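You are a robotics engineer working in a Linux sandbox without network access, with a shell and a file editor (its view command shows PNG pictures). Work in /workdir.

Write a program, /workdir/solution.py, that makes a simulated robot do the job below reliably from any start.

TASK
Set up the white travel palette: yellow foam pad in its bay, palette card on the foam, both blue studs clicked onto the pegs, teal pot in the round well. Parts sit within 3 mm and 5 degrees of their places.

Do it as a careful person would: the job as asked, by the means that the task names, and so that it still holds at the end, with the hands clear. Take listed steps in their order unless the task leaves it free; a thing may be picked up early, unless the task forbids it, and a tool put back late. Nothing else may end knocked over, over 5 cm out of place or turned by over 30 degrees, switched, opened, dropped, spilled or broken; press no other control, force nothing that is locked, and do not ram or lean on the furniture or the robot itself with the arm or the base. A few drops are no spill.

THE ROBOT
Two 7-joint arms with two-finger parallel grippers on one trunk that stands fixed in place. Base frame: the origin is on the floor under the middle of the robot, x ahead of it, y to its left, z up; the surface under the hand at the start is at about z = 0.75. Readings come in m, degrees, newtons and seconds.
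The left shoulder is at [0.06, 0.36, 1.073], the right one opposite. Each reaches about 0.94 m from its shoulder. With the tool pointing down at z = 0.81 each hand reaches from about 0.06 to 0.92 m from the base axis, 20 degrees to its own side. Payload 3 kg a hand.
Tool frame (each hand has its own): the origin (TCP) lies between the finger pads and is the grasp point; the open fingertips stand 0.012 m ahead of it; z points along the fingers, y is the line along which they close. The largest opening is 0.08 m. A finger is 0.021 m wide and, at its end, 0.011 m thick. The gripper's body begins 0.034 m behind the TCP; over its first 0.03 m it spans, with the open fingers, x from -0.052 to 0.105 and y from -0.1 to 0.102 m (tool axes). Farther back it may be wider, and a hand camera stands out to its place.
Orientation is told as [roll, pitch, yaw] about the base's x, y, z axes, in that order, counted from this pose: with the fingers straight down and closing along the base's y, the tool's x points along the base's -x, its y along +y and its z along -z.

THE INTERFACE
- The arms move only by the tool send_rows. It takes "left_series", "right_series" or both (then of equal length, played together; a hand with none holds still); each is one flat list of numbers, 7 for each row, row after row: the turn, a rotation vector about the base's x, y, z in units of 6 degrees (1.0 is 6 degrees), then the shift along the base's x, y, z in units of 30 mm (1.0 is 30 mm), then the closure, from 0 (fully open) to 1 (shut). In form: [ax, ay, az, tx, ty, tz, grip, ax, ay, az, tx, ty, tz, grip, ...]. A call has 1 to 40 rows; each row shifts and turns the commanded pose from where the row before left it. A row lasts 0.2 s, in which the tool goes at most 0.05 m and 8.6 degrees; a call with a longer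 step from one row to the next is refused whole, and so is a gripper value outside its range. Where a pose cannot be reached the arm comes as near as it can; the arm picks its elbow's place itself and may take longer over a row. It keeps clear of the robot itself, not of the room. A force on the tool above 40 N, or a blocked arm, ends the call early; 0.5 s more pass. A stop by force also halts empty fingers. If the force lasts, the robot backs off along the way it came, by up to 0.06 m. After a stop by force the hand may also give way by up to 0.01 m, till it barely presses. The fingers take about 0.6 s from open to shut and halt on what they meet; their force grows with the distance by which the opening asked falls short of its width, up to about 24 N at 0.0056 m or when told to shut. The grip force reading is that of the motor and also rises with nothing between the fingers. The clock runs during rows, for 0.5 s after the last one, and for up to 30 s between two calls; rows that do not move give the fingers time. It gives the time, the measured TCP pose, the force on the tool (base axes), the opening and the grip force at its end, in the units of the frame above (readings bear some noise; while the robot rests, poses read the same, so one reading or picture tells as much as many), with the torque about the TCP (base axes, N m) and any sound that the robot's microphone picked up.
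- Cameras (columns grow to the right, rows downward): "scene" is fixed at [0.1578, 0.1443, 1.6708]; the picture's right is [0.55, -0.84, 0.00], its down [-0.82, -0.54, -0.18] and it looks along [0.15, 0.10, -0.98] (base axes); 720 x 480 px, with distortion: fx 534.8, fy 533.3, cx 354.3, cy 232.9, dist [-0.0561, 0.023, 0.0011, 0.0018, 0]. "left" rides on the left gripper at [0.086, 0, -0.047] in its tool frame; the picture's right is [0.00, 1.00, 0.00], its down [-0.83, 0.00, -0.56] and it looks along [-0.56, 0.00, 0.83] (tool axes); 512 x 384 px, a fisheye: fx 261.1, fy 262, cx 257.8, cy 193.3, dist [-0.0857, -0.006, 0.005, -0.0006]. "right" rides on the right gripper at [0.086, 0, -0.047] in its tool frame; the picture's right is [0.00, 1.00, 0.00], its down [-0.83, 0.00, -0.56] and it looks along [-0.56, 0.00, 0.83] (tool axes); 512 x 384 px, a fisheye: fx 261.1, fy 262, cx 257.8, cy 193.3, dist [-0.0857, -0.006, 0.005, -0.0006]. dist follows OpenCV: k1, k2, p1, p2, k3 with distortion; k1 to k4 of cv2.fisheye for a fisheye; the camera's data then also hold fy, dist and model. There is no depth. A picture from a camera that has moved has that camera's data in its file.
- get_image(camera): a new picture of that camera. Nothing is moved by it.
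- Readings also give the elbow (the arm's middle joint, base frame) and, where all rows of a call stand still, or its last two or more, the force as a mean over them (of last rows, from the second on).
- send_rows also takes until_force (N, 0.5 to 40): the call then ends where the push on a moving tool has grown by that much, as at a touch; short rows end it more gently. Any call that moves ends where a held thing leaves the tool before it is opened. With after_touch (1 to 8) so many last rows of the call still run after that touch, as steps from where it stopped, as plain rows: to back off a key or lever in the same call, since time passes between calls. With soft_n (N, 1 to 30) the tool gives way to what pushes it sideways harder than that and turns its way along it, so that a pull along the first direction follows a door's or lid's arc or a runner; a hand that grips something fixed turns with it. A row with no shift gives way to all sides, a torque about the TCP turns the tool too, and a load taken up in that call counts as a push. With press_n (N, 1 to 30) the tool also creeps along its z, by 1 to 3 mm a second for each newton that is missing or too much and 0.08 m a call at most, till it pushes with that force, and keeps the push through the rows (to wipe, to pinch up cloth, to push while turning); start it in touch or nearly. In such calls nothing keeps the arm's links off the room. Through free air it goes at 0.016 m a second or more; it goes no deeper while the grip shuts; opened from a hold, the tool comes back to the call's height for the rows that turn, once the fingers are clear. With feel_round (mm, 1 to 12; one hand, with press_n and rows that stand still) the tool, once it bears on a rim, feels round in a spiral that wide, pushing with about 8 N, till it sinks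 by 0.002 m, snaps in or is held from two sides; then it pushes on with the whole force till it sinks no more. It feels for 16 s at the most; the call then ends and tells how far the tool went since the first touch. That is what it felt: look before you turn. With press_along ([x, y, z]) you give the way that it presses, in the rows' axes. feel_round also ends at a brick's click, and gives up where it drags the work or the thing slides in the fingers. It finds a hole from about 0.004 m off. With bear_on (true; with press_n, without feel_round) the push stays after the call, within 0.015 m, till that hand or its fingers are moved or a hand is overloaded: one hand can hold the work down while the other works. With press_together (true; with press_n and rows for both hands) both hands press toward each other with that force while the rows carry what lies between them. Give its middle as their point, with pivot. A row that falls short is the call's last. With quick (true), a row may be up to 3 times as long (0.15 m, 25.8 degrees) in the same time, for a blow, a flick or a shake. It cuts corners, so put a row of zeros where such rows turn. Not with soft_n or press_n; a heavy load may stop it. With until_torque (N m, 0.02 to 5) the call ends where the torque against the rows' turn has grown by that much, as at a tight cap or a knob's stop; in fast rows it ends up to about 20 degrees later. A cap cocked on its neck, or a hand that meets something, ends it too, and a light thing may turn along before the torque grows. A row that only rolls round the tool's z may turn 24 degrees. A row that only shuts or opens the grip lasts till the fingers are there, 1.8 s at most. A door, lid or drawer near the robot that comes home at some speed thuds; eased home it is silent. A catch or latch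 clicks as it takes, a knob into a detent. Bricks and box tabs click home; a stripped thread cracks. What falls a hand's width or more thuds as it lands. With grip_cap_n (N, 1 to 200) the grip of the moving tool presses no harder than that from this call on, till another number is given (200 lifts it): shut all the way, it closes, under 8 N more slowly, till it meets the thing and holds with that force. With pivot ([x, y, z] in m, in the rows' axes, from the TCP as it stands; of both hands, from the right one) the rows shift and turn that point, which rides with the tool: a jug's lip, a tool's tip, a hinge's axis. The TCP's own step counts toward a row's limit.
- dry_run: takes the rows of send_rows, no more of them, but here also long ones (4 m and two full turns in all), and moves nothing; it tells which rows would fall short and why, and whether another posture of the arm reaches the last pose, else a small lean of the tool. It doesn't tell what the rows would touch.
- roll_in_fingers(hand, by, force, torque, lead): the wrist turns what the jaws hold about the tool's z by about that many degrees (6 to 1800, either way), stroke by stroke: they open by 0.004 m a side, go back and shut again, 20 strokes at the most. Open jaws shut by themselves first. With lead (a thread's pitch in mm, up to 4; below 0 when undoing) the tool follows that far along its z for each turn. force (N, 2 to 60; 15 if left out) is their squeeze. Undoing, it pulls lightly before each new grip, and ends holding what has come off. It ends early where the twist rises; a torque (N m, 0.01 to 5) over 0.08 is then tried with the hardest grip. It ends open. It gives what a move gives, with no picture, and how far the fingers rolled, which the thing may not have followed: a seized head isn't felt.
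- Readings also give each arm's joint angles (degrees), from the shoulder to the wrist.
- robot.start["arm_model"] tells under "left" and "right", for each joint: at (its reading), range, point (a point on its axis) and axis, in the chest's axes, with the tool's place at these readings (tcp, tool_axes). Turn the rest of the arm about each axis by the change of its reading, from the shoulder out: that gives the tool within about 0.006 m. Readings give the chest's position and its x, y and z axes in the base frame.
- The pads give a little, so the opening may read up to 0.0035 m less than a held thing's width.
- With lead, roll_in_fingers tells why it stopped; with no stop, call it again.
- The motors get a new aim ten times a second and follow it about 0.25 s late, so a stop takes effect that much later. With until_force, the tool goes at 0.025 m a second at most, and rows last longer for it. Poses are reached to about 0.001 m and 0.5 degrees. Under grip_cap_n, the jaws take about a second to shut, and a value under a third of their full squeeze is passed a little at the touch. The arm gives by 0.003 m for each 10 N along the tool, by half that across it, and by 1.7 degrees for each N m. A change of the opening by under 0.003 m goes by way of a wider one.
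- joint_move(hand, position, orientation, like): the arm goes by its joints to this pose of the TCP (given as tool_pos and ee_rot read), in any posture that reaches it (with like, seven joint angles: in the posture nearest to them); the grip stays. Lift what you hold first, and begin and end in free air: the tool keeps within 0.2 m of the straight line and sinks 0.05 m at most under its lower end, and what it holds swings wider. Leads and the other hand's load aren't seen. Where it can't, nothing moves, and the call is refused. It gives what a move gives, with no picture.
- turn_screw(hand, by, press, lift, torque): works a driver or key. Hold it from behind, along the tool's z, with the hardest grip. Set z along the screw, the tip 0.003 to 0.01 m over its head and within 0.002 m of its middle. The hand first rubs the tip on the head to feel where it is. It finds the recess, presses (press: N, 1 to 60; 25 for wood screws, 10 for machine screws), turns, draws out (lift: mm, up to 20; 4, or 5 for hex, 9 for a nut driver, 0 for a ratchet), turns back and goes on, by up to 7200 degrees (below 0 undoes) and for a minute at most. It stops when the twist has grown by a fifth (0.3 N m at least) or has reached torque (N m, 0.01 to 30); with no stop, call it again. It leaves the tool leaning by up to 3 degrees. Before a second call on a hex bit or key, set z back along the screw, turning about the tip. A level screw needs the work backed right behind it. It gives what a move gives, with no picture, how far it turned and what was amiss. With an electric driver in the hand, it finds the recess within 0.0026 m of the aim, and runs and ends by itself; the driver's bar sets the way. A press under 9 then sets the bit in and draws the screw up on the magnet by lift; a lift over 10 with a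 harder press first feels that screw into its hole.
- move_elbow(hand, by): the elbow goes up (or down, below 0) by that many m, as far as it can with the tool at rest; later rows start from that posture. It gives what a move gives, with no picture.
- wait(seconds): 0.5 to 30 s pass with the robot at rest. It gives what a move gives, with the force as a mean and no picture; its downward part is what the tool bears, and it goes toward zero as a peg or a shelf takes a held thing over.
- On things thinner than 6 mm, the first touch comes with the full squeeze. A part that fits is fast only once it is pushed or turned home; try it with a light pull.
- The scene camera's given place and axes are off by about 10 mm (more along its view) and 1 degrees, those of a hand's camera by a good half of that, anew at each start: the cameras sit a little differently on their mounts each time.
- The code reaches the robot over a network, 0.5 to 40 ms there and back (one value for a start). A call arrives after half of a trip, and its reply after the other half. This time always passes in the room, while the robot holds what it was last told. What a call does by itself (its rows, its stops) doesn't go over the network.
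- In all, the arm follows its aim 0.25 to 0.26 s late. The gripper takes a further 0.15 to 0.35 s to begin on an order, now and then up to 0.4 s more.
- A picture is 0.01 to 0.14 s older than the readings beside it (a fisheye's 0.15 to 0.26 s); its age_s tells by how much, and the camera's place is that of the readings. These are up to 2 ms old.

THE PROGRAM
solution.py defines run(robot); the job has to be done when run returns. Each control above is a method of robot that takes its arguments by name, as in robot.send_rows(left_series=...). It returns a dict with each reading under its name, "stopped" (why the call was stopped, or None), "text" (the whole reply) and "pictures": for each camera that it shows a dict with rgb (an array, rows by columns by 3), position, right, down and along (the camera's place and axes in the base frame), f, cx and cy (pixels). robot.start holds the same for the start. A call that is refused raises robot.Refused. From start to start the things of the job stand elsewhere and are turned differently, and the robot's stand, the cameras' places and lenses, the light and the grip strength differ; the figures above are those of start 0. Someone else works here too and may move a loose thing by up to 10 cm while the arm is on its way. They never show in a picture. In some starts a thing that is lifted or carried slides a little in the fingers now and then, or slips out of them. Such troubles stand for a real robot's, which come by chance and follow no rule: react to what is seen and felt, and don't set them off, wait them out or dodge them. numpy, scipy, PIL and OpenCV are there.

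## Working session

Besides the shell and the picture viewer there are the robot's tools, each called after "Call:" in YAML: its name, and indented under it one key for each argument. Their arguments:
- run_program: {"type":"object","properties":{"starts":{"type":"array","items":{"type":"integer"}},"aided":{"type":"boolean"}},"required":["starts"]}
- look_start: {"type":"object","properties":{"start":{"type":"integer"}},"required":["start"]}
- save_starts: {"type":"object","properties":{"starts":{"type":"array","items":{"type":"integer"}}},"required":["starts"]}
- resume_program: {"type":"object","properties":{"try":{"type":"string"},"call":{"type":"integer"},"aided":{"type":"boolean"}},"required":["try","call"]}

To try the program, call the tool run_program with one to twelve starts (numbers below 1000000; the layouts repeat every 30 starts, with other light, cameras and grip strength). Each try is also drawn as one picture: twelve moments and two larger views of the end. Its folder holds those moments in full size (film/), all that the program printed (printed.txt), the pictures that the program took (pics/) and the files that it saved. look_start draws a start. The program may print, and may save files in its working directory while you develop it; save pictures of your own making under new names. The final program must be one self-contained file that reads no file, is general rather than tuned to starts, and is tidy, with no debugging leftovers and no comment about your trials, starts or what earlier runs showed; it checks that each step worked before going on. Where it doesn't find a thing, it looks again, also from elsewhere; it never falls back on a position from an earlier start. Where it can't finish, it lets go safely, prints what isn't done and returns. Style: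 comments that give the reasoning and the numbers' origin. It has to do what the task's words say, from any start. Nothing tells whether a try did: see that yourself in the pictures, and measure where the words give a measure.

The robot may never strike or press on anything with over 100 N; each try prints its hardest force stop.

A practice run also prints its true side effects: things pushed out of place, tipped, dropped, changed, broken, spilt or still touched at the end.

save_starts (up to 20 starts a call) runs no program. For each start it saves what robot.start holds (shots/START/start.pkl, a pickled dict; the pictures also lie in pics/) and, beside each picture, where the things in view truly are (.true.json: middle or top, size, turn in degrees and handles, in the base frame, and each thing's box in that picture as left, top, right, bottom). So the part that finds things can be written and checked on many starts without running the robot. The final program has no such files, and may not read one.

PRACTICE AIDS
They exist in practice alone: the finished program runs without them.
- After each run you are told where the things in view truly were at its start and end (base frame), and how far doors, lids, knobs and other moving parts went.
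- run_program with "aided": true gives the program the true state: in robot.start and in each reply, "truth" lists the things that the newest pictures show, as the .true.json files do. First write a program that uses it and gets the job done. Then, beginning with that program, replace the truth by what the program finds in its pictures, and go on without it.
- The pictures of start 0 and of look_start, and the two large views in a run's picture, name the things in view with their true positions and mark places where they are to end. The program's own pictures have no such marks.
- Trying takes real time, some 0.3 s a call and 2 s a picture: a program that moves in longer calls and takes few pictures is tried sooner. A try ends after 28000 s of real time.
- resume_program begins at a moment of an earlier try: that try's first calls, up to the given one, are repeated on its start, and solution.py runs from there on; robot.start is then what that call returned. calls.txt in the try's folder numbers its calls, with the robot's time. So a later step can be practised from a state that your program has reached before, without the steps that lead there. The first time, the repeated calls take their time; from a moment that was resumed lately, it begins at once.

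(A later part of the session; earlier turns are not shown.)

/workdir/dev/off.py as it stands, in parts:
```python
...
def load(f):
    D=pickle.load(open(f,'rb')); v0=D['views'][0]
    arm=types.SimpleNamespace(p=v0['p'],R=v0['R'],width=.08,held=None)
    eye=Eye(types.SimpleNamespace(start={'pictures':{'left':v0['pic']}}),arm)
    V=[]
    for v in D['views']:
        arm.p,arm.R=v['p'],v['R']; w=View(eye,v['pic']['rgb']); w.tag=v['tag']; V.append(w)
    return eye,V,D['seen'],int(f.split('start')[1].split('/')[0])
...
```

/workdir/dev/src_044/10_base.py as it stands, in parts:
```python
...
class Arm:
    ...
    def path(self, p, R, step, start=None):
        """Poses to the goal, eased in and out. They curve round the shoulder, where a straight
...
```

```bash
cd /workdir && cat src/30_bench.py
```

```text
# ---------------------------------------------------------------- the bench

class Stuck(Exception):
    """The job cannot go on."""


class Lost(Exception):
    """A thing is not where it was thought to be, on the bench or in the fingers."""


# Freedoms for the fit: likely errors of a first guess, as three shifts (mm) and three turns.
LYING = (15, 15, 10, 15, 12, 15)        # a sheet may lean on anything
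STANDING = (8, 8, 6, 12, 12, 0)
ON_BENCH = (15, 15, 0, 0, 0, 10)
FREEDOM = {FOAM: LYING, CARD: LYING, STUD: STANDING, POT: STANDING, REST: ON_BENCH, LID: ON_BENCH}
HALF_TURN = np.array([0, 0, 0, 0, 0, np.pi])
WHOLE = len(PALETTE.outline[0])         # the evidence for a palette whose whole outline shows
MOUNT = (8, 8, 12, 1, 1, 1)             # how far the camera may sit from its given place
# Clutter may pass for two sides of a sheet, 0.6 of its outline. The fine edges of the pot and the rest,
# and the lid's faint ones, show only in part, but clutter hardly has their colours.
LEAST_MATCH = {FOAM: 0.65, CARD: 0.7, STUD: 0.6, POT: 0.42, REST: 0.5, LID: 0.35}


def sure(thing):
    """A tumbled pot shows mostly its wall, whose reflections break up the outline."""
    return thing.match >= (0.3 if thing.kind is POT and thing.tilt > 25 else LEAST_MATCH[thing.kind])


class Bench:
    """Finds the things on the bench, and keeps what is known of them."""

    def __init__(self, arm, eye):
        self.arm, self.eye = arm, eye
        self.level = BENCH
        self.palette = None
        self.things = []                # all but the palette and what is seated in it
        self.seated = []                # names of the seats that are filled
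        self.bare = self.hull = None    # masks of the grid: the bare bench, and all of its top
        self.span = None                # least and greatest x and y at which things were seen to lie
        self.relief = 0 * GRID[..., 2]  # heights of the models on the cutting mat

    def views(self, wishes, slant=23.0):
        """A picture for each (target, yaw counted from the arm's bearing, distance)."""
        arm, views = self.arm, []
        arm.reset_elbow()
        for target, yaw, distance in wishes:
            pose = viewpoint(target, bearing(target - SHOULDER) + yaw, distance, slant)
            before = arm.aim_p, arm.aim_R
            if pose and not arm.travel(*pose) and arm.stopped:
                arm.travel(*before)     # something is in the way
            elif pose:
                views.append(self.eye.look())
        if not views:
            raise Lost("no view is in reach")
        return views

    def in_turn(self, wishes):
        """Begin at the end that needs less turning of the wrist."""
        now = twist(self.arm.p, self.arm.R)
        return wishes if abs(wishes[0][1] - now) < abs(wishes[-1][1] - now) else wishes[::-1]

    def likeness(self, place, yaw, around, within):
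        """The thing most like the palette that a view of that place shows near `around`, or None.
        For so wide a view the wrist stands as high as the wall shelf, so it keeps well short of
        where that would be if the bench stood right before the robot."""
        try:
            views = self.views([(np.array([min(place[0], 0.66), place[1], self.level]), yaw, 0.33)])
        except Lost:
            return None
        shares = np.fmax(*(plan(views, colour, self.level + PALETTE.height) for colour in ("white", "yellow")))
        # Its height is left free, as the camera's mount may not be known yet.
        fits = [fit(guess, views, (15, 15, 15, 0, 0, 8)) for guess in candidates(PALETTE, shares, self.level)]
        fits = [t for t in fits if abs(t.p[2] - self.level) < 0.03 and np.linalg.norm((t.p - around) * FLAT) < within]
        return max((t for t in fits if t.evidence > 0.4 * WHOLE), key=lambda t: t.evidence, default=None)

    def find_palette(self, last=None):
        """Look over the bench from one place after another, or from all sides round where the
        palette last was. Seen aslant, white drawer fronts have its shape too, so a likeness
        counts only if a second view, aimed right at it, agrees. The search goes on till that
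        shows more than three sides; if a sheet lies across the palette, the best has to do."""
        if last is None:
            wishes = product((0, -90), ((0.55, 0.2), (0.4, 0.25), (0.66, 0.1), (0.55, 0.5), (0.5, -0.1)))
            region = SHOULDER, 0.78     # as far as the upright hand reaches
        else:
            wishes = product((0, -90, -170), [last])
            region = last, 0.16         # a shove is 10 cm at most
        best = None
        for yaw, place in wishes:
            found = self.likeness(place, yaw, *region)
            found = found and self.likeness(found.p, yaw - 20, found.p, 0.04)
            if found and (best is None or found.evidence > best.evidence):
                best = found
            if best and best.evidence > 0.77 * WHOLE:
                break
        if best is None:
            raise Stuck("the palette is not to be seen")
        return Thing(PALETTE, best.p * FLAT + self.level * UP, best.R)

    def calibrate(self):
        """Fit the palette and the camera's mount together, then feel for the bench's height.

        The views differ in yaw, aim and distance; without that, errors of the mount would
        pass for a shifted or turned palette."""
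        for _ in range(3):
            given = self.eye.mount
            guess = self.find_palette()
            close = self.views([(guess.at([u, 0, 0.01]), yaw, distance) for u, yaw, distance in
                                ((0.03, 70, 0.15), (-0.04, 0, 0.13), (0, -80, 0.19), (0.04, -170, 0.13))])
            self.palette = fit(guess, close, ON_BENCH, (24, 24, 12, 6, 3), mount_freedom=MOUNT)
            wide = self.overview(0.1)
            self.palette = fit(self.palette, close + wide, ON_BENCH, (6, 3, 3), mount_freedom=MOUNT)
            if self.palette.match > 0.85:
                break
            self.eye.mount = given      # it was moved between the views, or it is not the palette
        else:
            raise Stuck("the camera cannot be calibrated on the palette")
        self.eye.balance(close + wide, self.palette.at(oblong(0.26, 0.13, 40)[0]))
        self.orient_palette(close)
        self.survey(wide, close)

        change = self.feel_bench()
        self.level += change
        for thing in self.things + [self.palette]:
            thing.p[2] += change
        self.palette = fit(self.palette, close + wide, ON_BENCH, (12, 6, 3, 3), mount_freedom=MOUNT)

    def feel_bench(self):
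        """How far the bench is above its supposed height. Something may have been put on the
        chosen place meanwhile, so an unexpected reading is checked at other places."""
        heights = []
        for spot in islice(self.free_spots(STUD), 3):
            heights.append(self.feel(spot.p, self.easiest(spot)))
            if abs(heights[-1]) < 2 * MM:
                break
            self.bare &= spot.top(GRID, 0.04) < 0
        if not heights:
            raise Stuck("there is no bare place to feel the bench")
        return min(heights, key=abs)

    def orient_palette(self, views):
        """Its outline is the same either way round; the well's edge tells the ends apart."""
        def well_match(palette):
            well = Thing(WELL, palette.at([WELL_X, 0, PALETTE.height]))
            return fit(well, views, (0.5, 0.5, 0, 0, 0, 0), (3,)).match

        self.palette = max(self.palette, self.palette.moved(HALF_TURN), key=well_match)

    def overview(self, ahead):
        """Three places along the bench, each seen from both sides, since the lamp's glare
        blinds one of the two."""
        targets = [self.palette.p + [ahead, y, 0] for y in (-0.18, 0.05, 0.28)]
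        wishes = [(t, -170, 0.32) for t in targets] + [(t + [0.04, 0, 0], 0, 0.32) for t in targets[::-1]]
        return self.views(self.in_turn(wishes), slant=20)

    def survey(self, wide, close):
        """Find all the things anew: in the overview, or else in the close views of the palette."""
        self.bare = plan(wide, "bare", self.level + 0.01) > 0.4
        # The bench top is the hull of its largest bare patch; the floor is wood like the rest.
        patches = cv2.findContours(np.uint8(grown(self.bare, -5 * MM)), cv2.RETR_EXTERNAL, cv2.CHAIN_APPROX_SIMPLE)[0]
        hull = cv2.convexHull(max(patches, key=cv2.contourArea))
        self.hull = cv2.fillConvexPoly(np.zeros(self.bare.shape, np.uint8), hull, 1) > 0
        lids = [t for t in self.things if t.kind is LID]
        self.things = []
        # The work area reaches 0.28 m behind the palette, and a shove adds 0.1 m. Farther back
        # there is pale clutter, and things tall enough for the arm to meet.
        in_reach = grown(self.hull, 0.05) & (radius(GRID) < 0.92) & (GRID[..., 0] < self.palette.p[0] + 0.38)
        for kind, count in ((FOAM, 1), (CARD, 1), (STUD, 2), (POT, 1)):
            sources = [(wide, 0.0, in_reach), (close, 7 * MM, self.palette.top(GRID, 0.06) > 0)]
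            if kind is CARD and self.seated:    # dropped onto the foam, it shows well only from close by
                sources.reverse()
            for source in sources:
                self.find(kind, count, *source)
            if not self.known(FOAM) and kind is FOAM:
                self.find_bleached_foam(wide, in_reach)
        self.find(REST, 1, wide, 0.0, grown(self.hull, 5 * MM))
        lids += candidates(LID, self.shares(LID, wide, 0.0), self.level)
        lids = [fit(guess, wide, ON_BENCH, (16, 12, 8, 5), self.things) for guess in lids]
        self.things += sorted(filter(sure, lids), key=lambda t: t.match)[-1:]
        self.map_mat(wide)
        outlines = np.vstack([t.at(t.kind.outline[0]) for t in self.everything()])[:, :2]
        self.span = outlines.min(axis=0), outlines.max(axis=0)

    def find_bleached_foam(self, wide, region):
        """In strong glare the foam is as white as the card in all of the overview. From close by,
        where the hand shades it, it is yellow again."""
        for sheet in candidates(CARD, np.where(region, self.shares(CARD, wide, 0.0), 0), self.level)[:2]:
            if not self.known(FOAM):
                self.find(FOAM, 1, self.close_views(sheet), 0.0, region)

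    def shares(self, kind, views, base):
        """The plan of a kind's colour, for one that lies about `base` above the bench."""
        height = self.level + base + (POT.height if kind is POT else 0.01)
        shares = plan(views, kind.colour, height)
        if kind is CARD:
            # White tells nothing on the palette, except where it hides the foam in the bay.
            shares[self.palette.top(GRID, 4 * MM) > 0] = np.nan
            for foam in self.parts(FOAM, seated=True):
                bay = foam.top(GRID, -2 * MM) > 0
                shares[bay] = 1 - plan(views, FOAM.colour, foam.middle[2])[bay]
        if kind is REST:                # its rails are narrow, unlike the wood of floor and shelves
            shares[grown(grown(shares > 0.5, -18 * MM), 25 * MM)] = 0
        if kind in (CARD, REST, LID):
            for sheet in self.parts(FOAM) + self.parts(CARD):
                shares[sheet.top(GRID, 3 * MM) > 0] = np.nan
        return shares

    def find(self, kind, count, views, base, region):
        """Add the best things of the kind that the views show in the region, till all are known."""
        if len(self.known(kind)) >= count:
            return
        found = []
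        for guess in candidates(kind, np.where(region, self.shares(kind, views, base), 0), self.level):
            if kind is not REST:
                guess = self.rested(guess, [self.palette] + self.seated_parts())
            if kind in (FOAM, CARD):
                guess.p[2] = max(guess.p[2], self.level + 5 * MM)
            reaches = (20, 12, 6, 3, 3) if kind in (FOAM, CARD) or base else (8, 5, 3)
            found.append(self.locate(guess, views, reaches))
        if kind.is_round and sum(map(sure, found)) + len(self.known(kind)) < count:
            found = [t if sure(t) else fit_tumbled(t, views, self.screens(t)) for t in found]
        # Slid along its length till its end is out of sight, a card still matches well.
        for thing in sorted(filter(sure, found), key=lambda t: -t.evidence if kind is CARD else -t.match):
            # Under glare the foam looks like the card, so nothing may be found twice.
            top = thing.at(UP * kind.height)
            twice = any(np.linalg.norm(t.at(UP * t.kind.height) - top) < (20 if t.kind is kind else 3) * MM
                        for t in self.known(kind) + self.parts(FOAM))
            if not twice and len(self.known(kind)) < count and -5 * MM < thing.middle[2] - self.level < 0.05:
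                self.things.append(thing)

    def locate(self, guess, views, reaches=(20, 12, 6, 3, 3)):
        """Fit a loose thing. Of a card on the palette just two edges may show, too few to hold
        a free fit, so that is also tried as lying flat on the rim."""
        screens = self.screens(guess)
        fits = [fit(guess, views, FREEDOM[guess.kind], reaches, screens)]
        if guess.kind is CARD and self.palette.top(guess.p) > 0:
            flat = Thing(CARD, guess.p * FLAT + (self.level + PALETTE.height) * UP, turn(UP, bearing(guess.R[:, 0])))
            fits.append(fit(flat, views, (6, 6, 0, 0, 0, 4), (10, 6, 3, 3), screens))
        return max(fits, key=lambda t: t.evidence)

    def map_mat(self, views):
        """Whatever else is not green on the cutting mat is a model. Those on its front half
        are up to 37 mm tall, those behind up to 72 mm."""
        green = plan(views, MAT.colour, self.level + 0.01)
        for mat in candidates(MAT, green, self.level)[:1]:
            models = (mat.top(GRID, -12 * MM) > 0) & ~(green > 0.3)
            for thing in self.things + [self.palette]:
                models &= thing.top(GRID, 8 * MM) < 0
            models = grown(grown(models, -5 * MM), 15 * MM)
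            self.relief = models * np.where(GRID[..., 0] > mat.p[0], 75 * MM, 40 * MM)
            self.things.append(mat)

    def parts(self, kind, seated=False):
        return [t for t in (self.seated_parts() if seated else self.things) if t.kind is kind]

    def known(self, kind):
        return self.parts(kind) + self.parts(kind, seated=True)

    def screens(self, thing):
        """What may hide the thing's edges."""
        kinds = (FOAM, CARD, STUD, POT, REST, PALETTE) if thing.kind.is_round else (FOAM, CARD)
        things = self.things + [self.palette] + self.parts(STUD, seated=True)
        backdrop = [Thing(BACKDROP, self.palette.p, self.palette.R)] if thing.kind is CARD else []
        return [t for t in things if t.kind in kinds and t is not thing] + backdrop

    def seat(self, name):
        """The part as it belongs in that seat."""
        return Thing(*SEATS[name]).carried_by(self.palette)

    def seated_parts(self):
        return [self.seat(name) for name in self.seated]

    def palette_stays(self, view):
        """Whether a view from close by still shows white within the palette's outline and darker
        bench outside it. That tells a shove of 1 cm, but it is no measurement."""
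        points, normals = PALETTE.outline
        far = np.sum((self.palette.local(view.place) - points) * normals, axis=1) < 0
        inner = self.palette.at(points - 4 * MM * normals + UP * PALETTE.height)
        outer = self.palette.at(points + 7 * MM * normals + np.outer(far, UP * PALETTE.height))
        seen = True
        for ring in (inner, outer):
            seen &= view.shows(ring, view.project(ring))
            for stud in self.parts(STUD, seated=True):
                seen &= ~stud.hides(view.place, ring)
        step = sample(view.layer("white"), view.project(inner)) - sample(view.layer("white"), view.project(outer))
        sides = [seen & (normals @ along(yaw) > 0.5) for yaw in (0, 90, 180, 270)]
        return not any(np.sum(side & (step < 0.15)) > max(np.sum(side) / 3, 2) for side in sides)

    def follow_palette(self):
        """Measure anew where the palette is; gives the views. Its long sides, 0.62 of the outline,
        still match after a shove along them, so less than 0.75 counts only after a search."""
        for least in (0.75, 0.55, 0.55):
            views = self.views(self.in_turn([(self.palette.at([u, 0, 0.01]), yaw, 0.16)
                                             for u, yaw in ((0.02, 50), (-0.02, -50), (0, -170))]))
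            found = fit(self.palette, views, ON_BENCH, (12, 6, 3, 3), self.things + self.seated_parts())
            if found.match > least:
                self.palette = found
                return views
            old, self.palette = self.palette, self.find_palette(self.palette.p)
            if old.R[:, 0] @ self.palette.R[:, 0] < 0:      # a shove does not turn it half round
                self.palette = self.palette.moved(HALF_TURN)
        raise Stuck("the palette cannot be made out")

    def inspect(self):
        """Look where the palette is now and which parts are seated in it; gives the views."""
        views = self.follow_palette()
        popped, self.arm.popped = self.arm.popped, False
        yellow = np.mean(self.foam_shows(lattice(0.106, 0.046, 5 * MM), views))
        # White on white, the seated card has no edges. But if it is 2.5 mm or 3 degrees off its
        # place, it bares the foam on a line drawn 2.5 mm inside its outline.
        covered = np.sum(self.foam_shows(oblong(CARD.length - 5 * MM, CARD.width - 5 * MM)[0], views)) < 3

        def filled(name):
            seat, was = self.seat(name), name in self.seated
            if seat.kind is FOAM:       # sunk in the bay, it shows less of its outline, but stays as it is
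                return was or (yellow > 0.5 and self.sits(seat, views, 0.5) and self.is_home(seat))
            if seat.kind is CARD:
                return yellow < 0.3 if was else covered and bool(self.parts(FOAM, seated=True))
            if was and not popped:      # it only has to be there still, and others may now hide some of it
                return self.sits(seat, views, LEAST_MATCH[seat.kind] * 2 / 3)
            return self.sits(seat, views, LEAST_MATCH[seat.kind]) and self.is_home(seat)

        self.seated = list(filter(filled, SEATS))
        for part in self.seated_parts():
            self.things = [t for t in self.things if t.kind is not part.kind or np.linalg.norm(t.p - part.p) > 0.015]
        return views

    def foam_shows(self, points, views):
        """Whether any of the views has yellow at these points, counted from the middle of the card's seat."""
        points = self.seat("card on the foam").at(points)
        return np.max([sample(view.layer("yellow"), view.project(points)) for view in views], axis=0) > 0.65

    def sits(self, seat, views, least):
        """Whether the part shows in that seat, with at least that match. The task allows 3 mm
        and 5 degrees; the pictures are good to 0.5 mm and 1 degree."""
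        part = fit(seat, views, (3, 3, 2, 2, 2, 3) if seat.kind is FOAM else (2, 2, 2, 0, 0, 0), (6, 3, 3))
        error = part.inside(seat)
        in_place = np.linalg.norm(error.p * FLAT) < 2.5 * MM and abs(bearing(error.R[:, 0])) < 4 and error.p[2] < 4 * MM
        return in_place and part.match >= least

    def is_home(self, part):
        """Heights show poorly, so they are felt, to 0.5 mm. With an edge on the rim, the foam's
        middle stands 3.2 mm too high. A stud pops off at a pull of just 3 N, as when the fingers
        let go of it, and then stands 1 mm high; the touch is firm enough to click it on again."""
        force = {FOAM: 3, STUD: 8}.get(part.kind)
        return not force or abs(self.feel(part.at(UP * part.kind.height), self.easiest(part), force)) < MM

    def feel(self, point, R, force=3):
        """Touch down with the fingertips at the point; how far above it they met something.
        They come from above the tallest loose thing, at 6 mm a second, as the bench is hard."""
        arm = self.arm
        arm.jaws(4 * MM)
        arm.travel(point * FLAT + (self.level + POT.height + TIP + 0.012) * UP, R)
        arm.touch(point + (TIP - 0.02) * UP - arm.p, force, step=1.2 * MM)
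        height = arm.p[2] - TIP - point[2]
        arm.rise(0.04)
        arm.jaws(OPEN)
        return height

    def close_views(self, thing):
        return self.views(self.in_turn([(thing.middle, yaw, 0.15) for yaw in (50, -70, -180)]))

    def close_up(self, thing):
        """The thing as three close views show it now."""
        self.things.remove(thing)
        views = self.close_views(thing)
        screens, supports = self.screens(thing), self.everything()
        found = self.locate(thing, views)
        if thing.kind is STUD or (thing.kind is POT and (found.match < 0.6 or found.tilt > 25)):
            found = fit_tumbled(found if sure(found) else thing, views, screens)
        if found.tilt < 40:
            # What it rests on gives its height and slope better than the pictures do, if they agree.
            resting = self.rested(found, supports)
            check = fit(resting, views, (3, 3, 2, 0, 0, 0 if thing.kind.is_round else 2), (6, 3, 3), screens)
            rise = check.inside(resting).p[2]
            if check.match > found.match - 0.08 and abs(rise) < 2.2 * MM:
                found = Thing(thing.kind, check.at(-rise * UP), check.R, check.match)
        if not sure(found):
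            raise Lost
        self.things.append(found)
        return found

    def rested(self, thing, supports):
        """The thing at the same place, lying on the supports: on that face of their convex
        hull which is under its middle."""
        kind = thing.kind
        points = lattice(kind.length, kind.width, 1.5 * MM)
        points = points[kind.covers(points[:, 0], points[:, 1], 0.01 * MM)] @ thing.R.T
        points[:, 2] = self.top(thing.p + points, supports)
        faces = ConvexHull(np.vstack([points, -UP])).equations
        *normal, offset = min(faces[faces[:, 2] > 0.2], key=lambda face: -face[3] / face[2])
        tip = Rot.align_vectors([normal], [thing.R[:, 2]])[0].as_matrix()
        return Thing(kind, thing.p * FLAT - offset / normal[2] * UP, tip @ thing.R, thing.match)

    def everything(self, but=None):
        return [t for t in self.things + [self.palette] + self.seated_parts() if t is not but]

    def top(self, points, things, margin=0.0):
        """The height of the bench, or of the things on it, at the points."""
        return np.maximum(np.max([t.top(points, margin) for t in things], axis=0), self.level)

    def clearance(self, points, but=None, margin=1.5 * MM):
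        """How far the lowest of the points (last axis but one) is above all that is known."""
        top = np.maximum(self.top(points, self.everything(but), margin), self.level + self.relief[cell_of(points)])
        return np.min(points[..., 2] - top, axis=-1)

    def amid(self, points):
        """Whether the points lie within the span of the things, and so cannot be off the bench's edge."""
        return np.all((points[..., :2] > self.span[0]) & (points[..., :2] < self.span[1]))

    def easiest(self, spot):
        """Upright tool axes that close across the spot, the way round that suits the wrist."""
        middle = bearing(spot.p - SHOULDER) - 45
        return upright(middle + wrap(bearing(spot.R[:, 0]) - middle, 180))

    def free_spots(self, kind):
        """Bare places in easy reach with room for such a part and the fingers beside it,
        the nearest to the palette first."""
        part = lattice(kind.length + 0.03, kind.width + 0.03, 4 * MM)
        hand = hand_points(kind.width + 0.024, kind.width)
        cells = GRID[::6, ::6][self.bare[::6, ::6]] + self.level * UP
        cells = cells[(radius(cells) > 0.34) & (radius(cells) < 0.765)]
        for cell in sorted(cells, key=lambda c: np.linalg.norm(c - self.palette.p)):
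            for yaw in (90, 0, 60, 120, 30, 150):
                spot = Thing(kind, cell, turn(UP, yaw))
                room = np.vstack([spot.at(part), Thing(None, cell + TIP * UP, self.easiest(spot)).at(hand)])
                floor = room[room[:, 2] < self.level + MM]
                is_bare = np.mean(self.bare[cell_of(floor)]) > 0.97 and self.amid(floor)
                if is_bare and self.clearance(room, margin=4 * MM) > -0.1 * MM:
                    yield spot
                    break
```

```bash
cd /workdir && cat dev/lg.sh; dev/lg.sh 044_start600 0 150 | cut -c1-220 | head -70
```

```text
#!/bin/bash
# dev/lg.sh RUN from_t to_t : compact log
awk -v a=${2:-0} -v b=${3:-99999} '{t=substr($0,2,6)+0; if (t>=a && t<=b) print}' /workdir/runs/$1/log.txt | grep -v -E 'ready_to_seat$|locate|^\S+ +\S* +choose_grip [a-z]|close_up [a-z]|pick -> True|let_go$|ready_to_seat -> True|  pick [a-z]|free_spot [a-z]|jaws (6|8|3|2|4)[0-9]\.|inspect$' | sed -E 's/stopped in row [0-9]+ \(left hand\): the force on the tool changed by as muc?h? */touch /; s/ +/ /g; s/\[ /[/g; s/ p-?0\.0 r-?0\.0//' | cut -c1-170
[0.0] calibrate
[0.0] find_palette
[0.0] likeness (550.0, 200.0) 0 [60. 360. 1073.] 780.0
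[7.2] pictures 0 .. 0
[7.2] likeness (400.0, 250.0) 0 [60. 360. 1073.] 780.0
[11.2] pictures 1 .. 1
[11.2] likeness -> palette[339.7 155.7 755.3] y95.2 m1.00 ERR[-0.3 3.7 1.5] 0.2
[11.2] likeness [339.7 155.7 755.3] -20000 [339.7 155.7 755.3] 40.0
[15.5] pictures 2 .. 2
[15.5] likeness -> palette[341.9 155.2 755.4] y95.2 m1.00 ERR[1.9 3.2 1.6] 0.2
[15.5] find_palette -> palette[341.9 155.2 750. ] y95.2 m0.00 ERR[1.9 3.2 -3.8] 0.2
[33.7] pictures 3 .. 6
[33.7] fit palette[337.4 154.1 750. ] y95.2 m0.33 ERR[56.4 -43.9 -3.8] -0.8
[55.6] pictures 7 .. 12
[55.6] fit palette[338.2 154.7 750. ] y95.1 m0.16 ERR[57.2 -43.3 -3.8] -0.9
[55.6] find_palette
[55.6] likeness (550.0, 200.0) 0 [60. 360. 1073.] 780.0
[55.6] ELBOW 71.1
[64.3] pictures 13 .. 13
[64.3] likeness -> palette[827.1 384.5 752.2] y90.7 m0.73 ERR[546.1 186.5 -1.5] -5.3
[64.3] likeness [827.1 384.5 752.2] -20000 [827.1 384.5 752.2] 40.0
[68.5] pictures 14 .. 14
[68.5] likeness (400.0, 250.0) 0 [60. 360. 1073.] 780.0
[73.7] pictures 15 .. 15
[73.7] likeness -> palette[280.1 202.2 755.4] y96.3 m1.00 ERR[-0.9 4.2 1.6] 0.3
[73.7] likeness [280.1 202.2 755.4] -20000 [280.1 202.2 755.4] 40.0
[78.3] pictures 16 .. 16
[78.3] likeness -> palette[283.5 201.7 756.1] y96.4 m1.00 ERR[2.5 3.7 2.3] 0.4
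[78.3] find_palette -> palette[283.5 201.7 750. ] y96.4 m0.00 ERR[2.5 3.7 -3.8] 0.4
[97.8] pictures 17 .. 20
[97.8] fit palette[280.4 198.1 750. ] y96.1 m1.00 ERR[-0.6 0.1 -3.8] 0.1
[119.6] pictures 21 .. 26
[119.6] fit palette[280.5 198.1 750. ] y96.1 m1.00 ERR[-0.5 0.1 -3.8] 0.1
[119.6] orient_palette
[119.6] fit well[272.1 276.4 764.5] y0.0 m0.87
[119.6] fit well[288.6 120. 764.5] y0.0 m0.04
[119.6] survey
[119.6] foam pad[294.4 427.6 758.6] y4.7 p0.2 r-17.3 m0.97 ERR[-0.6 -0.5 0.5] -0.3
[119.6] card[427.8 476. 749.9] y179.7 p-0.2 r0.1 m1.00 ERR[-0.2 0. 0.2] -0.3
[119.6] stud[425.4 82.2 750.4] y-0.0 p-0.1 r-4.0 m0.90 ERR[0.4 -0.3 0.4] 0.0
[119.6] stud[443.3 341. 750.3] y0.0 p-1.2 r0.6 m0.89 ERR[-0.5 -0.1 0.3] 0.0
[119.6] pot[470.4 170. 751.1] y0.1 p1.8 r-3.5 m0.71 ERR[-0.1 -0.1 0. ] 0.0
[119.6] pad rest[349.6 370.5 750. ] y1.1 m0.81 ERR[-0.4 0.5 0. ] 0.1
[119.6] lid[599. 364.5 750. ] y90.6 m0.69
[119.6] cutting mat[570. 25. 750.] y88.9 m0.64 ERR[-4. 4. 0.5] 0.9
[119.6] feel [355. 185. 750.] 
[131.8] jaws 4.0 -> 4.4 at [404.6 34.2 1003.2] [0.1 0.5 0.9]
[142.9] * stopped in row 37 (left hand): the force on the tool passed its limit [355.7 184.8 762.3] [0.2, 0.3, 0.3] w 4.4
[145.7] feel -> 0.3
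[145.7] fit palette[280.6 198. 750.3] y96.1 m1.00 ERR[-0.4 0. -3.5] 0.1
[145.7] level 750.3 mount [83.17 -2.95 -43.05] cast [-0.16 0.14]
[145.7] === checkpoint call 62
[145.7] advance foam pad in its bay
```

```bash
cd /workdir && dev/lg.sh 044_start600 440 760 | cut -c1-240 | head -150; ls runs/044_start600; cat dev/chk.py | head -40
```

```text
[447.5] pictures 57 .. 59
[447.5] fit palette[280.3 197.6 750.3] y95.9 m0.99 ERR[0.3 -0.4 -3.5] -0.1
[447.5] fit stud[289.5 111.5 764.9] y95.9 m0.88 ERR[0.5 -0.5 -0.1] 0.0
[447.5] feel [289.3 111.2 779.3] 8000
[449.6] jaws 4.0 -> 4.1 at [281.9 191.1 892.6] [-0.3 0.5 0. ]
[458.4] * touch [288.1 111. 791.2] [0.9, -0.4, 0.2] w 4.1
[461.0] feel -> -0.1
[461.0] seated ['foam pad in it', 'card on the fo', 'stud on the ou']
[461.0] === checkpoint call 200
[461.0] advance stud on the inner peg
[475.0] pictures 60 .. 62
[475.0] close_up -> stud[425.3 82.8 750.3] y0.0 m0.93 ERR[0.3 -0.2 0.3] 0.0
[475.0] choose_grip -> (tool[425.3 82.8 764.8] yaw -83 lean 0.0 st 0.383, 36.0)
[487.0] picture 63
[487.0] fit stud[425.3 83. 750.3] y0.0 m0.91 ERR[0.3 -0. 0.3] 0.0
[487.0] pinch stud[425.3 82.8 750.3] y0.0 m0.93 ERR[0.3 -0.2 0.3] 0.0 tool[425.3 82.8 764.8] yaw -83 lean 0.0 st 0.383 36.0
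[487.0] reach_down stud[425.3 82.8 750.3] y0.0 m0.93 ERR[0.3 -0.2 0.3] 0.0 tool[425.3 82.8 764.8] yaw -83 lean 0.0 st 0.383 36.0
[489.4] settle True [425.4 83.2 778.6] [0.1 0.4 -0.2] [-0.1 -0.01 0.1 ]
[492.0] settle True [425.1 82.3 765.7] [-0.2 -0.5 0.9] [-0.1 -0.01 0.1 ]
[493.1] jaws 0 -> 23.2 at [425.1 82.3 765.7] [0.3 -1. 0.4]
[494.4] picture 64
[494.4] fit stud[425.3 83.6 767.9] y-82.4 m0.76 ERR[0.3 -0.4 -0.1] 0.0
[494.4] fit stud[425.3 83.6 767.9] y-82.4 m0.78 ERR[0.3 -0.4 -0.1] 0.0
[494.4] fit stud[425.3 83.6 767.9] y-82.4 m0.85 ERR[0.3 -0.4 -0.1] 0.0
[494.4] held [0.4 -0. 15.4] [-0.1 -0. ] w 23.2
[494.4] place stud on the inner peg
[494.4] hover stud[276. 239.5 765.3] y-84.1 m0.00 ERR[-13. 127.5 0.3] 0.0
[494.4] carry tool[276. 239.1 780.7] yaw -84 lean 0.1 st 0.179
[494.4] height 802 via [array([384., 194.])]
[501.1] picture 65
[501.1] fit stud[278. 237.5 785.2] y-84.0 p-0.1 r-0.0 m0.50 ERR[-0. -0.5 0.2] 0.0
[501.1] fit stud[278. 237.5 785.2] y-84.0 p-0.1 r-0.0 m0.48 ERR[-0. -0.5 0.2] 0.0
[501.1] fit stud[278. 237.5 781.5] y-84.0 p-0.1 r-0.0 m0.12 ERR[-0. -0.5 -3.5] 0.0
[501.1] held [0.4 -0. 15.4] [-0.1 -0. ] w 23.2
[501.1] palette_stays
[501.1] palette_stays -> True
[501.1] hover -> True
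[501.1] push_in tool[276. 239.1 780.7] yaw -84 lean 0.1 st 0.179
[503.5] settle True [276.3 239.3 791.2] [0.3 0.2 0. ] [0.1 0.01 0.08]
[506.0] * touch snap [275.9 238.9 780.3] [-0.2, -0.4, 2.1] w 23.0
[506.0] push_in -> True
[510.2] place -> True
[510.2] ELBOW -94.6
[531.0] pictures 66 .. 68
[531.0] fit palette[280.3 197.9 750.3] y95.9 m1.00 ERR[0.3 -0.1 -3.5] -0.1
[531.0] fit stud[289.4 111.7 764.9] y95.9 m0.85 ERR[0.4 -0.3 -0.1] 0.0
[531.0] fit stud[276.1 239.6 764.7] y95.9 m0.97 ERR[0.1 -0.4 -0.3] 0.0
[531.0] feel [276. 239.9 779.3] 8000
[532.9] jaws 4.0 -> 4.0 at [286.6 188.1 875.7] [-0.3 0.7 -0.7]
[542.1] * stopped in row 13 (left hand): the force on the tool passed its limit [275.2 239.1 791.3] [1.3, 0.6, -0.9] w 4.0
[542.7] * stopped in row 1 (left hand): the force on the tool passed its limit a [275.1 239.1 791.1] [-3.0, -0.4, 4.7] w 4.0
[544.4] feel -> 0.0
[544.4] seated ['foam pad in it', 'card on the fo', 'stud on the ou', 'stud on the in']
[544.4] === checkpoint call 237
[544.4] advance pot in the well
[544.4] ELBOW 110.8
[564.1] pictures 69 .. 71
[564.1] close_up -> pot[470.4 168.7 752.3] y-0.0 p1.8 r-6.8 m0.83 ERR[-0. -0.6 1.2] 0.0
[564.1] choose_grip -> (tool[469.6 171.8 777.2] yaw -76 lean 8.0 st 0.358, 44.0)
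[571.9] picture 72
[571.9] fit pot[470.5 169.2 752.2] y-0.0 p1.8 r-6.8 m0.66 ERR[-0. -0.1 1.1] 0.0
[571.9] pinch pot[470.4 168.7 752.3] y-0.0 p1.8 r-6.8 m0.83 ERR[-0. -0.6 1.2] 0.0 tool[469.6 171.8 777.2] yaw -76 lean 8.0 st 0.358 44.0
[571.9] reach_down pot[470.4 168.7 752.3] y-0.0 p1.8 r-6.8 m0.83 ERR[-0. -0.6 1.2] 0.0 tool[469.6 171.8 777.2] yaw -76 lean 8.0 st 0.358 44.0
[574.0] settle True [469.2 174.3 795.1] [0.2 -0. -0.4] [-0.17 -0.15 0.14]
[578.0] settle True [469.7 171.6 776.5] [0.1 -0.2 -0.7] [0.17 0.14 -0.19]
[579.6] jaws 0 -> 30.9 at [469.5 171.4 776.6] [0.3 -0.1 -0.5]
[580.9] picture 73
[580.9] fit pot[470.7 168.3 771.6] y-75.9 p7.1 r-0.1 m0.52 ERR[0.3 0.1 1.5] 0.0
[580.9] fit pot[470.5 169.1 771.9] y-75.9 p7.1 r-0.1 m0.42 ERR[0.1 0.9 1.8] 0.0
[580.9] fit pot[470.8 168.2 756.6] y-75.9 p7.1 r-0.1 m0.16 ERR[0.3 -0.1 -13.5] 0.0
[580.9] held [0.5 0. 24.5] [-0.8 0. ] w 30.9
[580.9] place pot in the well
[580.9] hover pot[272.2 276.2 756.3] y-69.1 m0.00 ERR[-197.8 106.2 -13.7] 0.0
[580.9] carry tool[272.3 276.1 780.8] yaw -69 lean 0.8 st 0.161
[580.9] height 800 via [array([417., 294.])]
[585.5] SHORT w 14 (row 14: the arm would meet the robot's body; short by 0.018 m and 1.0 degrees) [301.2 275.9 799.9] st 0.177 [100.8, 5.4, -62.6, 173.9, 67.0, 6.2, -98.
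[585.5] picture 74
[585.5] fit pot[301.2 275.7 771.3] y-69.7 p0.6 r-0.1 m0.55 ERR[0.2 -0.1 1.3] 0.0
[585.5] fit pot[301.2 275.8 771.3] y-69.7 p0.6 r-0.1 m0.56 ERR[0.2 -0. 1.3] 0.0
[585.5] fit pot[301.2 275.8 766.6] y-69.7 p0.6 r-0.1 m0.06 ERR[0.2 -0. -3.4] 0.0
[585.5] held [0.5 -0. 28.6] [-0.8 0. ] w 30.9
[585.5] palette_stays
[585.5] palette_stays -> True
[585.5] hover -> True
[585.5] push_in tool[272.3 276.1 784.9] yaw -69 lean 0.8 st 0.159
[589.9] SHORT w 1 (row 1: the arm would meet the robot's body; short by 0.006 m and 0.0 degrees) [286.9 275.1 796.7] st 0.165 [102.5, 6.7, -60.4, 173.9, 77.6, 6.8, -104.9
[589.9] settle False [286.9 275.1 796.7] [14.6 -1. 1.3] [-0.65 -0.14 -0.61]
[591.1] * touch [287.1 275.2 794.1] [-0.2, 0.3, 0.1] w 30.9
[591.1] push_in -> False
[592.0] SHORT w 2 (row 2: the arm would meet the robot's body; short by 0.004 m and 0.0 degrees) [288.2 274.6 796.8] st 0.167 [102.3, 6.8, -60.3, 173.8, 77.2, 6.9, -104.5
[592.0] picture 75
[592.0] fit pot[288.2 274.4 768.3] y-69.7 p0.7 r-0.1 m0.61 ERR[0.2 -0.4 1.3] 0.0
[592.0] fit pot[288.2 274.5 768.3] y-69.7 p0.7 r-0.1 m0.63 ERR[0.2 -0.4 1.3] 0.0
[592.0] fit pot[288.2 274.4 752.8] y-69.7 p0.7 r-0.1 m0.21 ERR[0.2 -0.5 -14.2] 0.0
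[592.0] held [0.5 -0. 28.6] [-0.8 0. ] w 30.9
[592.0] push_in tool[272.3 276.1 784.9] yaw -69 lean 0.8 st 0.159
[595.2] SHORT w 1 (row 1: the arm would meet the robot's body; short by 0.004 m and 1.0 degrees) [283.2 275.2 796. ] st 0.161 [101.4, 6.6, -58.5, 173.8, 82.1, 6.6, -108.5
[595.2] settle False [283.2 275.2 796. ] [10.9 -0.9 0.6] [-1.08 -0.41 -0.61]
[596.3] * touch [283. 274.7 794. ] [0.0, -0.8, 1.7] w 30.9
[596.3] push_in -> False
[597.3] SHORT w 2 (row 2: the arm would meet the robot's body; short by 0.003 m and 0.0 degrees) [284.1 274.5 796.1] st 0.162 [103.1, 7.3, -60.0, 173.6, 82.4, 7.3, -108.6
[597.3] picture 76
[597.3] fit pot[284.3 274.1 767.6] y-69.7 p1.2 r0.0 m0.63 ERR[0.2 -0.6 0.6] 0.0
[597.3] fit pot[284.2 274.2 767.6] y-69.7 p1.2 r0.0 m0.63 ERR[0.1 -0.5 0.6] 0.0
[597.3] fit pot[284.3 274. 751.8] y-69.7 p1.2 r0.0 m0.21 ERR[0.2 -0.7 -15.2] 0.0
[597.3] held [0.5 -0. 28.6] [-0.8 0. ] w 30.9
[597.3] push_in tool[271.8 277.4 784.9] yaw -69 lean 0.8 st 0.158
[600.0] SHORT w 1 (row 1: the arm would meet the robot's body; short by 0.004 m and 1.0 degrees) [282. 274.8 796.1] st 0.16 [103.2, 7.0, -59.8, 173.8, 83.0, 7.0, -108.9]
[600.0] settle False [282. 274.8 796.1] [10.2 -2.6 0.7] [-1.08 -0.41 -0.61]
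[601.2] * touch [282.1 274.7 793.9] [0.6, -1.0, 2.9] w 30.9
[601.2] push_in -> False
[602.1] SHORT w 2 (row 2: the arm would meet the robot's body; short by 0.004 m and 0.0 degrees) [283.3 274.4 796.4] st 0.162 [102.9, 6.9, -59.8, 173.8, 82.0, 6.9, -108.2
[602.1] picture 77
[602.1] fit pot[283.5 274. 768. ] y-69.7 p1.2 r0.0 m0.61 ERR[0.4 -0.7 0.9] 0.0
[602.1] fit pot[283.4 274.1 768. ] y-69.7 p1.2 r0.0 m0.61 ERR[0.3 -0.6 1. ] 0.0
[602.1] fit pot[283.5 273.9 752.2] y-69.7 p1.2 r0.0 m0.24 ERR[0.4 -0.8 -14.8] 0.0
[602.1] held [0.5 -0. 28.6] [-0.8 0. ] w 30.9
[602.1] push_in tool[272.8 274.8 784.9] yaw -69 lean 0.8 st 0.160
[604.7] SHORT w 1 (row 1: the arm would meet the robot's body; short by 0.004 m and 1.0 degrees) [283.4 274.4 796.4] st 0.162 [102.9, 6.9, -59.8, 173.8, 82.0, 6.9, -108.2
[604.7] settle False [283.4 274.4 796.4] [10.6 -0.4 1. ] [-1.08 -0.41 -0.61]
[606.0] * touch [283.8 274.5 793.7] [0.3, 0.9, 1.0] w 30.9
[606.0] push_in -> False
[606.9] SHORT w 2 (row 2: the arm would meet the robot's body; short by 0.004 m and 0.0 degrees) [284.6 272.7 796.9] st 0.163 [102.9, 6.6, -59.8, 173.8, 80.8, 6.7, -107.0
[606.9] picture 78
[606.9] fit pot[284.8 272.3 768.6] y-69.7 p1.2 r0.0 m0.60 ERR[0.7 -0.4 0.6] 0.0
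[606.9] fit pot[284.7 272.4 768.6] y-69.7 p1.2 r0.0 m0.61 ERR[0.6 -0.3 0.6] 0.0
[606.9] fit pot[284.8 272.2 752.8] y-69.7 p1.2 r0.0 m0.18 ERR[0.7 -0.5 -15.2] 0.0
[606.9] held [0.5 -0. 28.6] [-0.8 0. ] w 30.9
[606.9] push_in tool[273.6 276.6 784.9] yaw -69 lean 0.8 st 0.160
[609.5] SHORT w 1 (row 1: the arm would meet the robot's body; short by 0.003 m and 1.0 degrees) [280.9 273.9 796.1] st 0.16 [102.7, 6.7, -59.0, 173.9, 82.8, 6.7, -108.5]
[609.5] settle False [280.9 273.9 796.1] [7.3 -2.7 0.7] [-1.08 -0.41 -0.61]
[610.8] * touch [281.3 273.5 793.7] [-0.5, -0.6, 1.1] w 30.9
[610.8] push_in -> False
[611.7] SHORT w 2 (row 2: the arm would meet the robot's body; short by 0.004 m and 0.0 degrees) [281.4 272.6 796.8] st 0.16 [102.7, 6.2, -59.1, 174.1, 81.5, 6.3, -107.2]
[611.7] picture 79
[611.7] fit pot[281.6 272.2 768.6] y-69.7 p1.2 r-0.0 m0.58 ERR[0.4 -0.5 0.6] 0.0
[611.7] fit pot[281.5 272.3 768.6] y-69.7 p1.2 r-0.0 m0.60 ERR[0.4 -0.4 0.6] 0.0
[611.7] fit pot[281.6 272.1 752.7] y-69.7 p1.2 r-0.0 m0.16 ERR[0.5 -0.6 -15.3] 0.0
[611.7] held [0.5 -0. 28.6] [-0.8 0. ] w 30.9
[611.7] push_in tool[270.9 275.6 784.9] yaw -69 lean 0.8 st 0.158
[615.7] settle False [277. 274.6 795.4] [6.1 -1. -0. ] [-1.07 -0.72 -0.5 ]
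[616.8] * touch [277.2 274.9 793.6] [0.4, 0.3, 0.8] w 30.9
[616.8] push_in -> False
[617.7] picture 80
[617.7] fit pot[278.1 273.6 767.7] y-69.6 p1.3 r0.2 m0.63 ERR[-0.1 -0.1 0.7] 0.0
[617.7] fit pot[278. 273.7 767.8] y-69.6 p1.3 r0.2 m0.61 ERR[-0.2 -0. 0.8] 0.0
[617.7] fit pot[278.1 273.5 751.8] y-69.6 p1.3 r0.2 m0.16 ERR[-0.1 -0.2 -15.2] 0.0
[617.7] held [0.5 -0. 28.6] [-0.8 0. ] w 30.9
[617.7] push_in tool[271.3 278.7 784.9] yaw -69 lean 0.8 st 0.157
[620.3] SHORT w 2 (row 2: joint 4 at its end (1 is at the shoulder); short by 0.003 m and 1.0 degrees) [273.2 277.1 793.4] st 0.153 [94.1, 6.7, -49.4, 173.6, 90.3, 5.7, -
calls.txt
data.pkl
film
film.png
log.txt
pics
printed.txt
solution.py
# judge aided runs by the last truth seen
import sys,pickle,numpy as np,glob,os
for d in sys.argv[1:]:
    D=pickle.load(open(d+'/data.pkl','rb'))['views']; T=[v['truth'] for v in D if any(a['name']=='travel palette' for a in v['truth'])][-1]
    P=next(a for a in T if a['name']=='travel palette'); y=np.radians(P['yaw']); R=np.array([[np.cos(y),np.sin(y),0],[-np.sin(y),np.cos(y),0],[0,0,1]])
    o=[]
    for n,us,z in(('yellow foam pad',[-22.3],761),('palette card',[-22.3],764.3),('blue press stud',[-86.8,42.2],772),('teal water pot',[78.7],771)):
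        for a in T:
            if a['name']==n:
                l=R@(np.array(a['centre'])-P['centre'])*1000; e=min(np.hypot(l[0]-u,l[1]) for u in us); dz=a['centre'][2]*1000-z
                yw=(a['yaw']-P['yaw']+90)%180-90 if len(us)==1 and z<770 else 0
                o.append(f"{n.split()[-1]} {e:.1f}/{dz:+.0f}"+(f"/{yw:+.0f}°" if yw else '')+(f" t{a['tilt']}" if a['tilt'] else '')+(' BAD' if e>3 or abs(dz)>.6 or abs(yw)>4 else ''))
    print(os.path.basename(d),len(o),' | '.join(o))
```

```bash
cd /workdir && cat runs/044_start600/printed.txt | tail -5; cat > dev/shoves.py <<'EOF'
import sys,pickle,numpy as np,glob,os
rows=[];lay={}
n=0
for d in sorted(glob.glob('runs/0[12-4]*_start*')):
    r=int(os.path.basename(d)[:3])
    if r not in (16,19,20,21,22,23,26,27,28,29,42,44) or not os.path.exists(d+'/data.pkl'): continue
    try: D=pickle.load(open(d+'/data.pkl','rb'))['views']
    except Exception as e: continue
    P=[next(a for a in v['truth'] if a['name']=='travel palette') for v in D if v.get('truth') and any(a['name']=='travel palette' for a in v['truth'])]
    if not P: continue
    n+=1
    s=int(d.split('start')[1]); a,b=np.array(P[0]['centre'])*1000,np.array(P[-1]['centre'])*1000
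    lay.setdefault(s%30,[]).append((round(a[0]),round(a[1]),round(P[0]['yaw'])))
    if np.linalg.norm(a-b)>8: print(os.path.basename(d),s%30,a[:2].round(),(b-a)[:2].round(),round(P[-1]['yaw']-P[0]['yaw']))
print(n)
for k in sorted(lay): print(k,lay[k][0],end='; ')
EOF
timeout 550 python3 dev/shoves.py
```

```text
pictures 85 robot s 655.0 real s 843
019_start93 3 [650. 108.] [-27. -72.] 4
026_start156 6 [629. 164.] [-17. -52.] 0
026_start160 10 [595. 191.] [-45. -90.] 9
027_start160 10 [595. 191.] [ -4. -67.] 0
042_start423 3 [650. 108.] [-22. -79.] 5
042_start427 7 [697.  94.] [-28. -54.] -5
044_start600 0 [340. 152.] [-60.  46.] 1
044_start609 9 [602. 209.] [-35. -39.] 2
044_start618 18 [662.  54.] [ 15. -92.] 7
50
0 (340, 152, 95); 1 (691, 206, 76); 2 (598, 113, -108); 3 (650, 108, -85); 4 (363, 104, -82); 5 (620, 176, -90); 6 (629, 164, -88); 7 (697, 94, -98); 8 (624, 167, -88); 9 (602, 209, -82); 10 (595, 191, -91); 11 (585, 99, -87); 12 (641, 167, 82); 13 (656, 145, -90); 14 (640, 186, -95); 15 (642, 182, 93); 16 (642, 147, -90); 18 (662, 54, 75); 19 (448, 149, -87); 20 (590, 219, -81); 23 (481, 283, -92); 24 (641, 190, 91); 25 (578, 230, -88); 26 (634, 202, -92); 27 (526, 174, -91); 29 (349, 303, 77); 
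```

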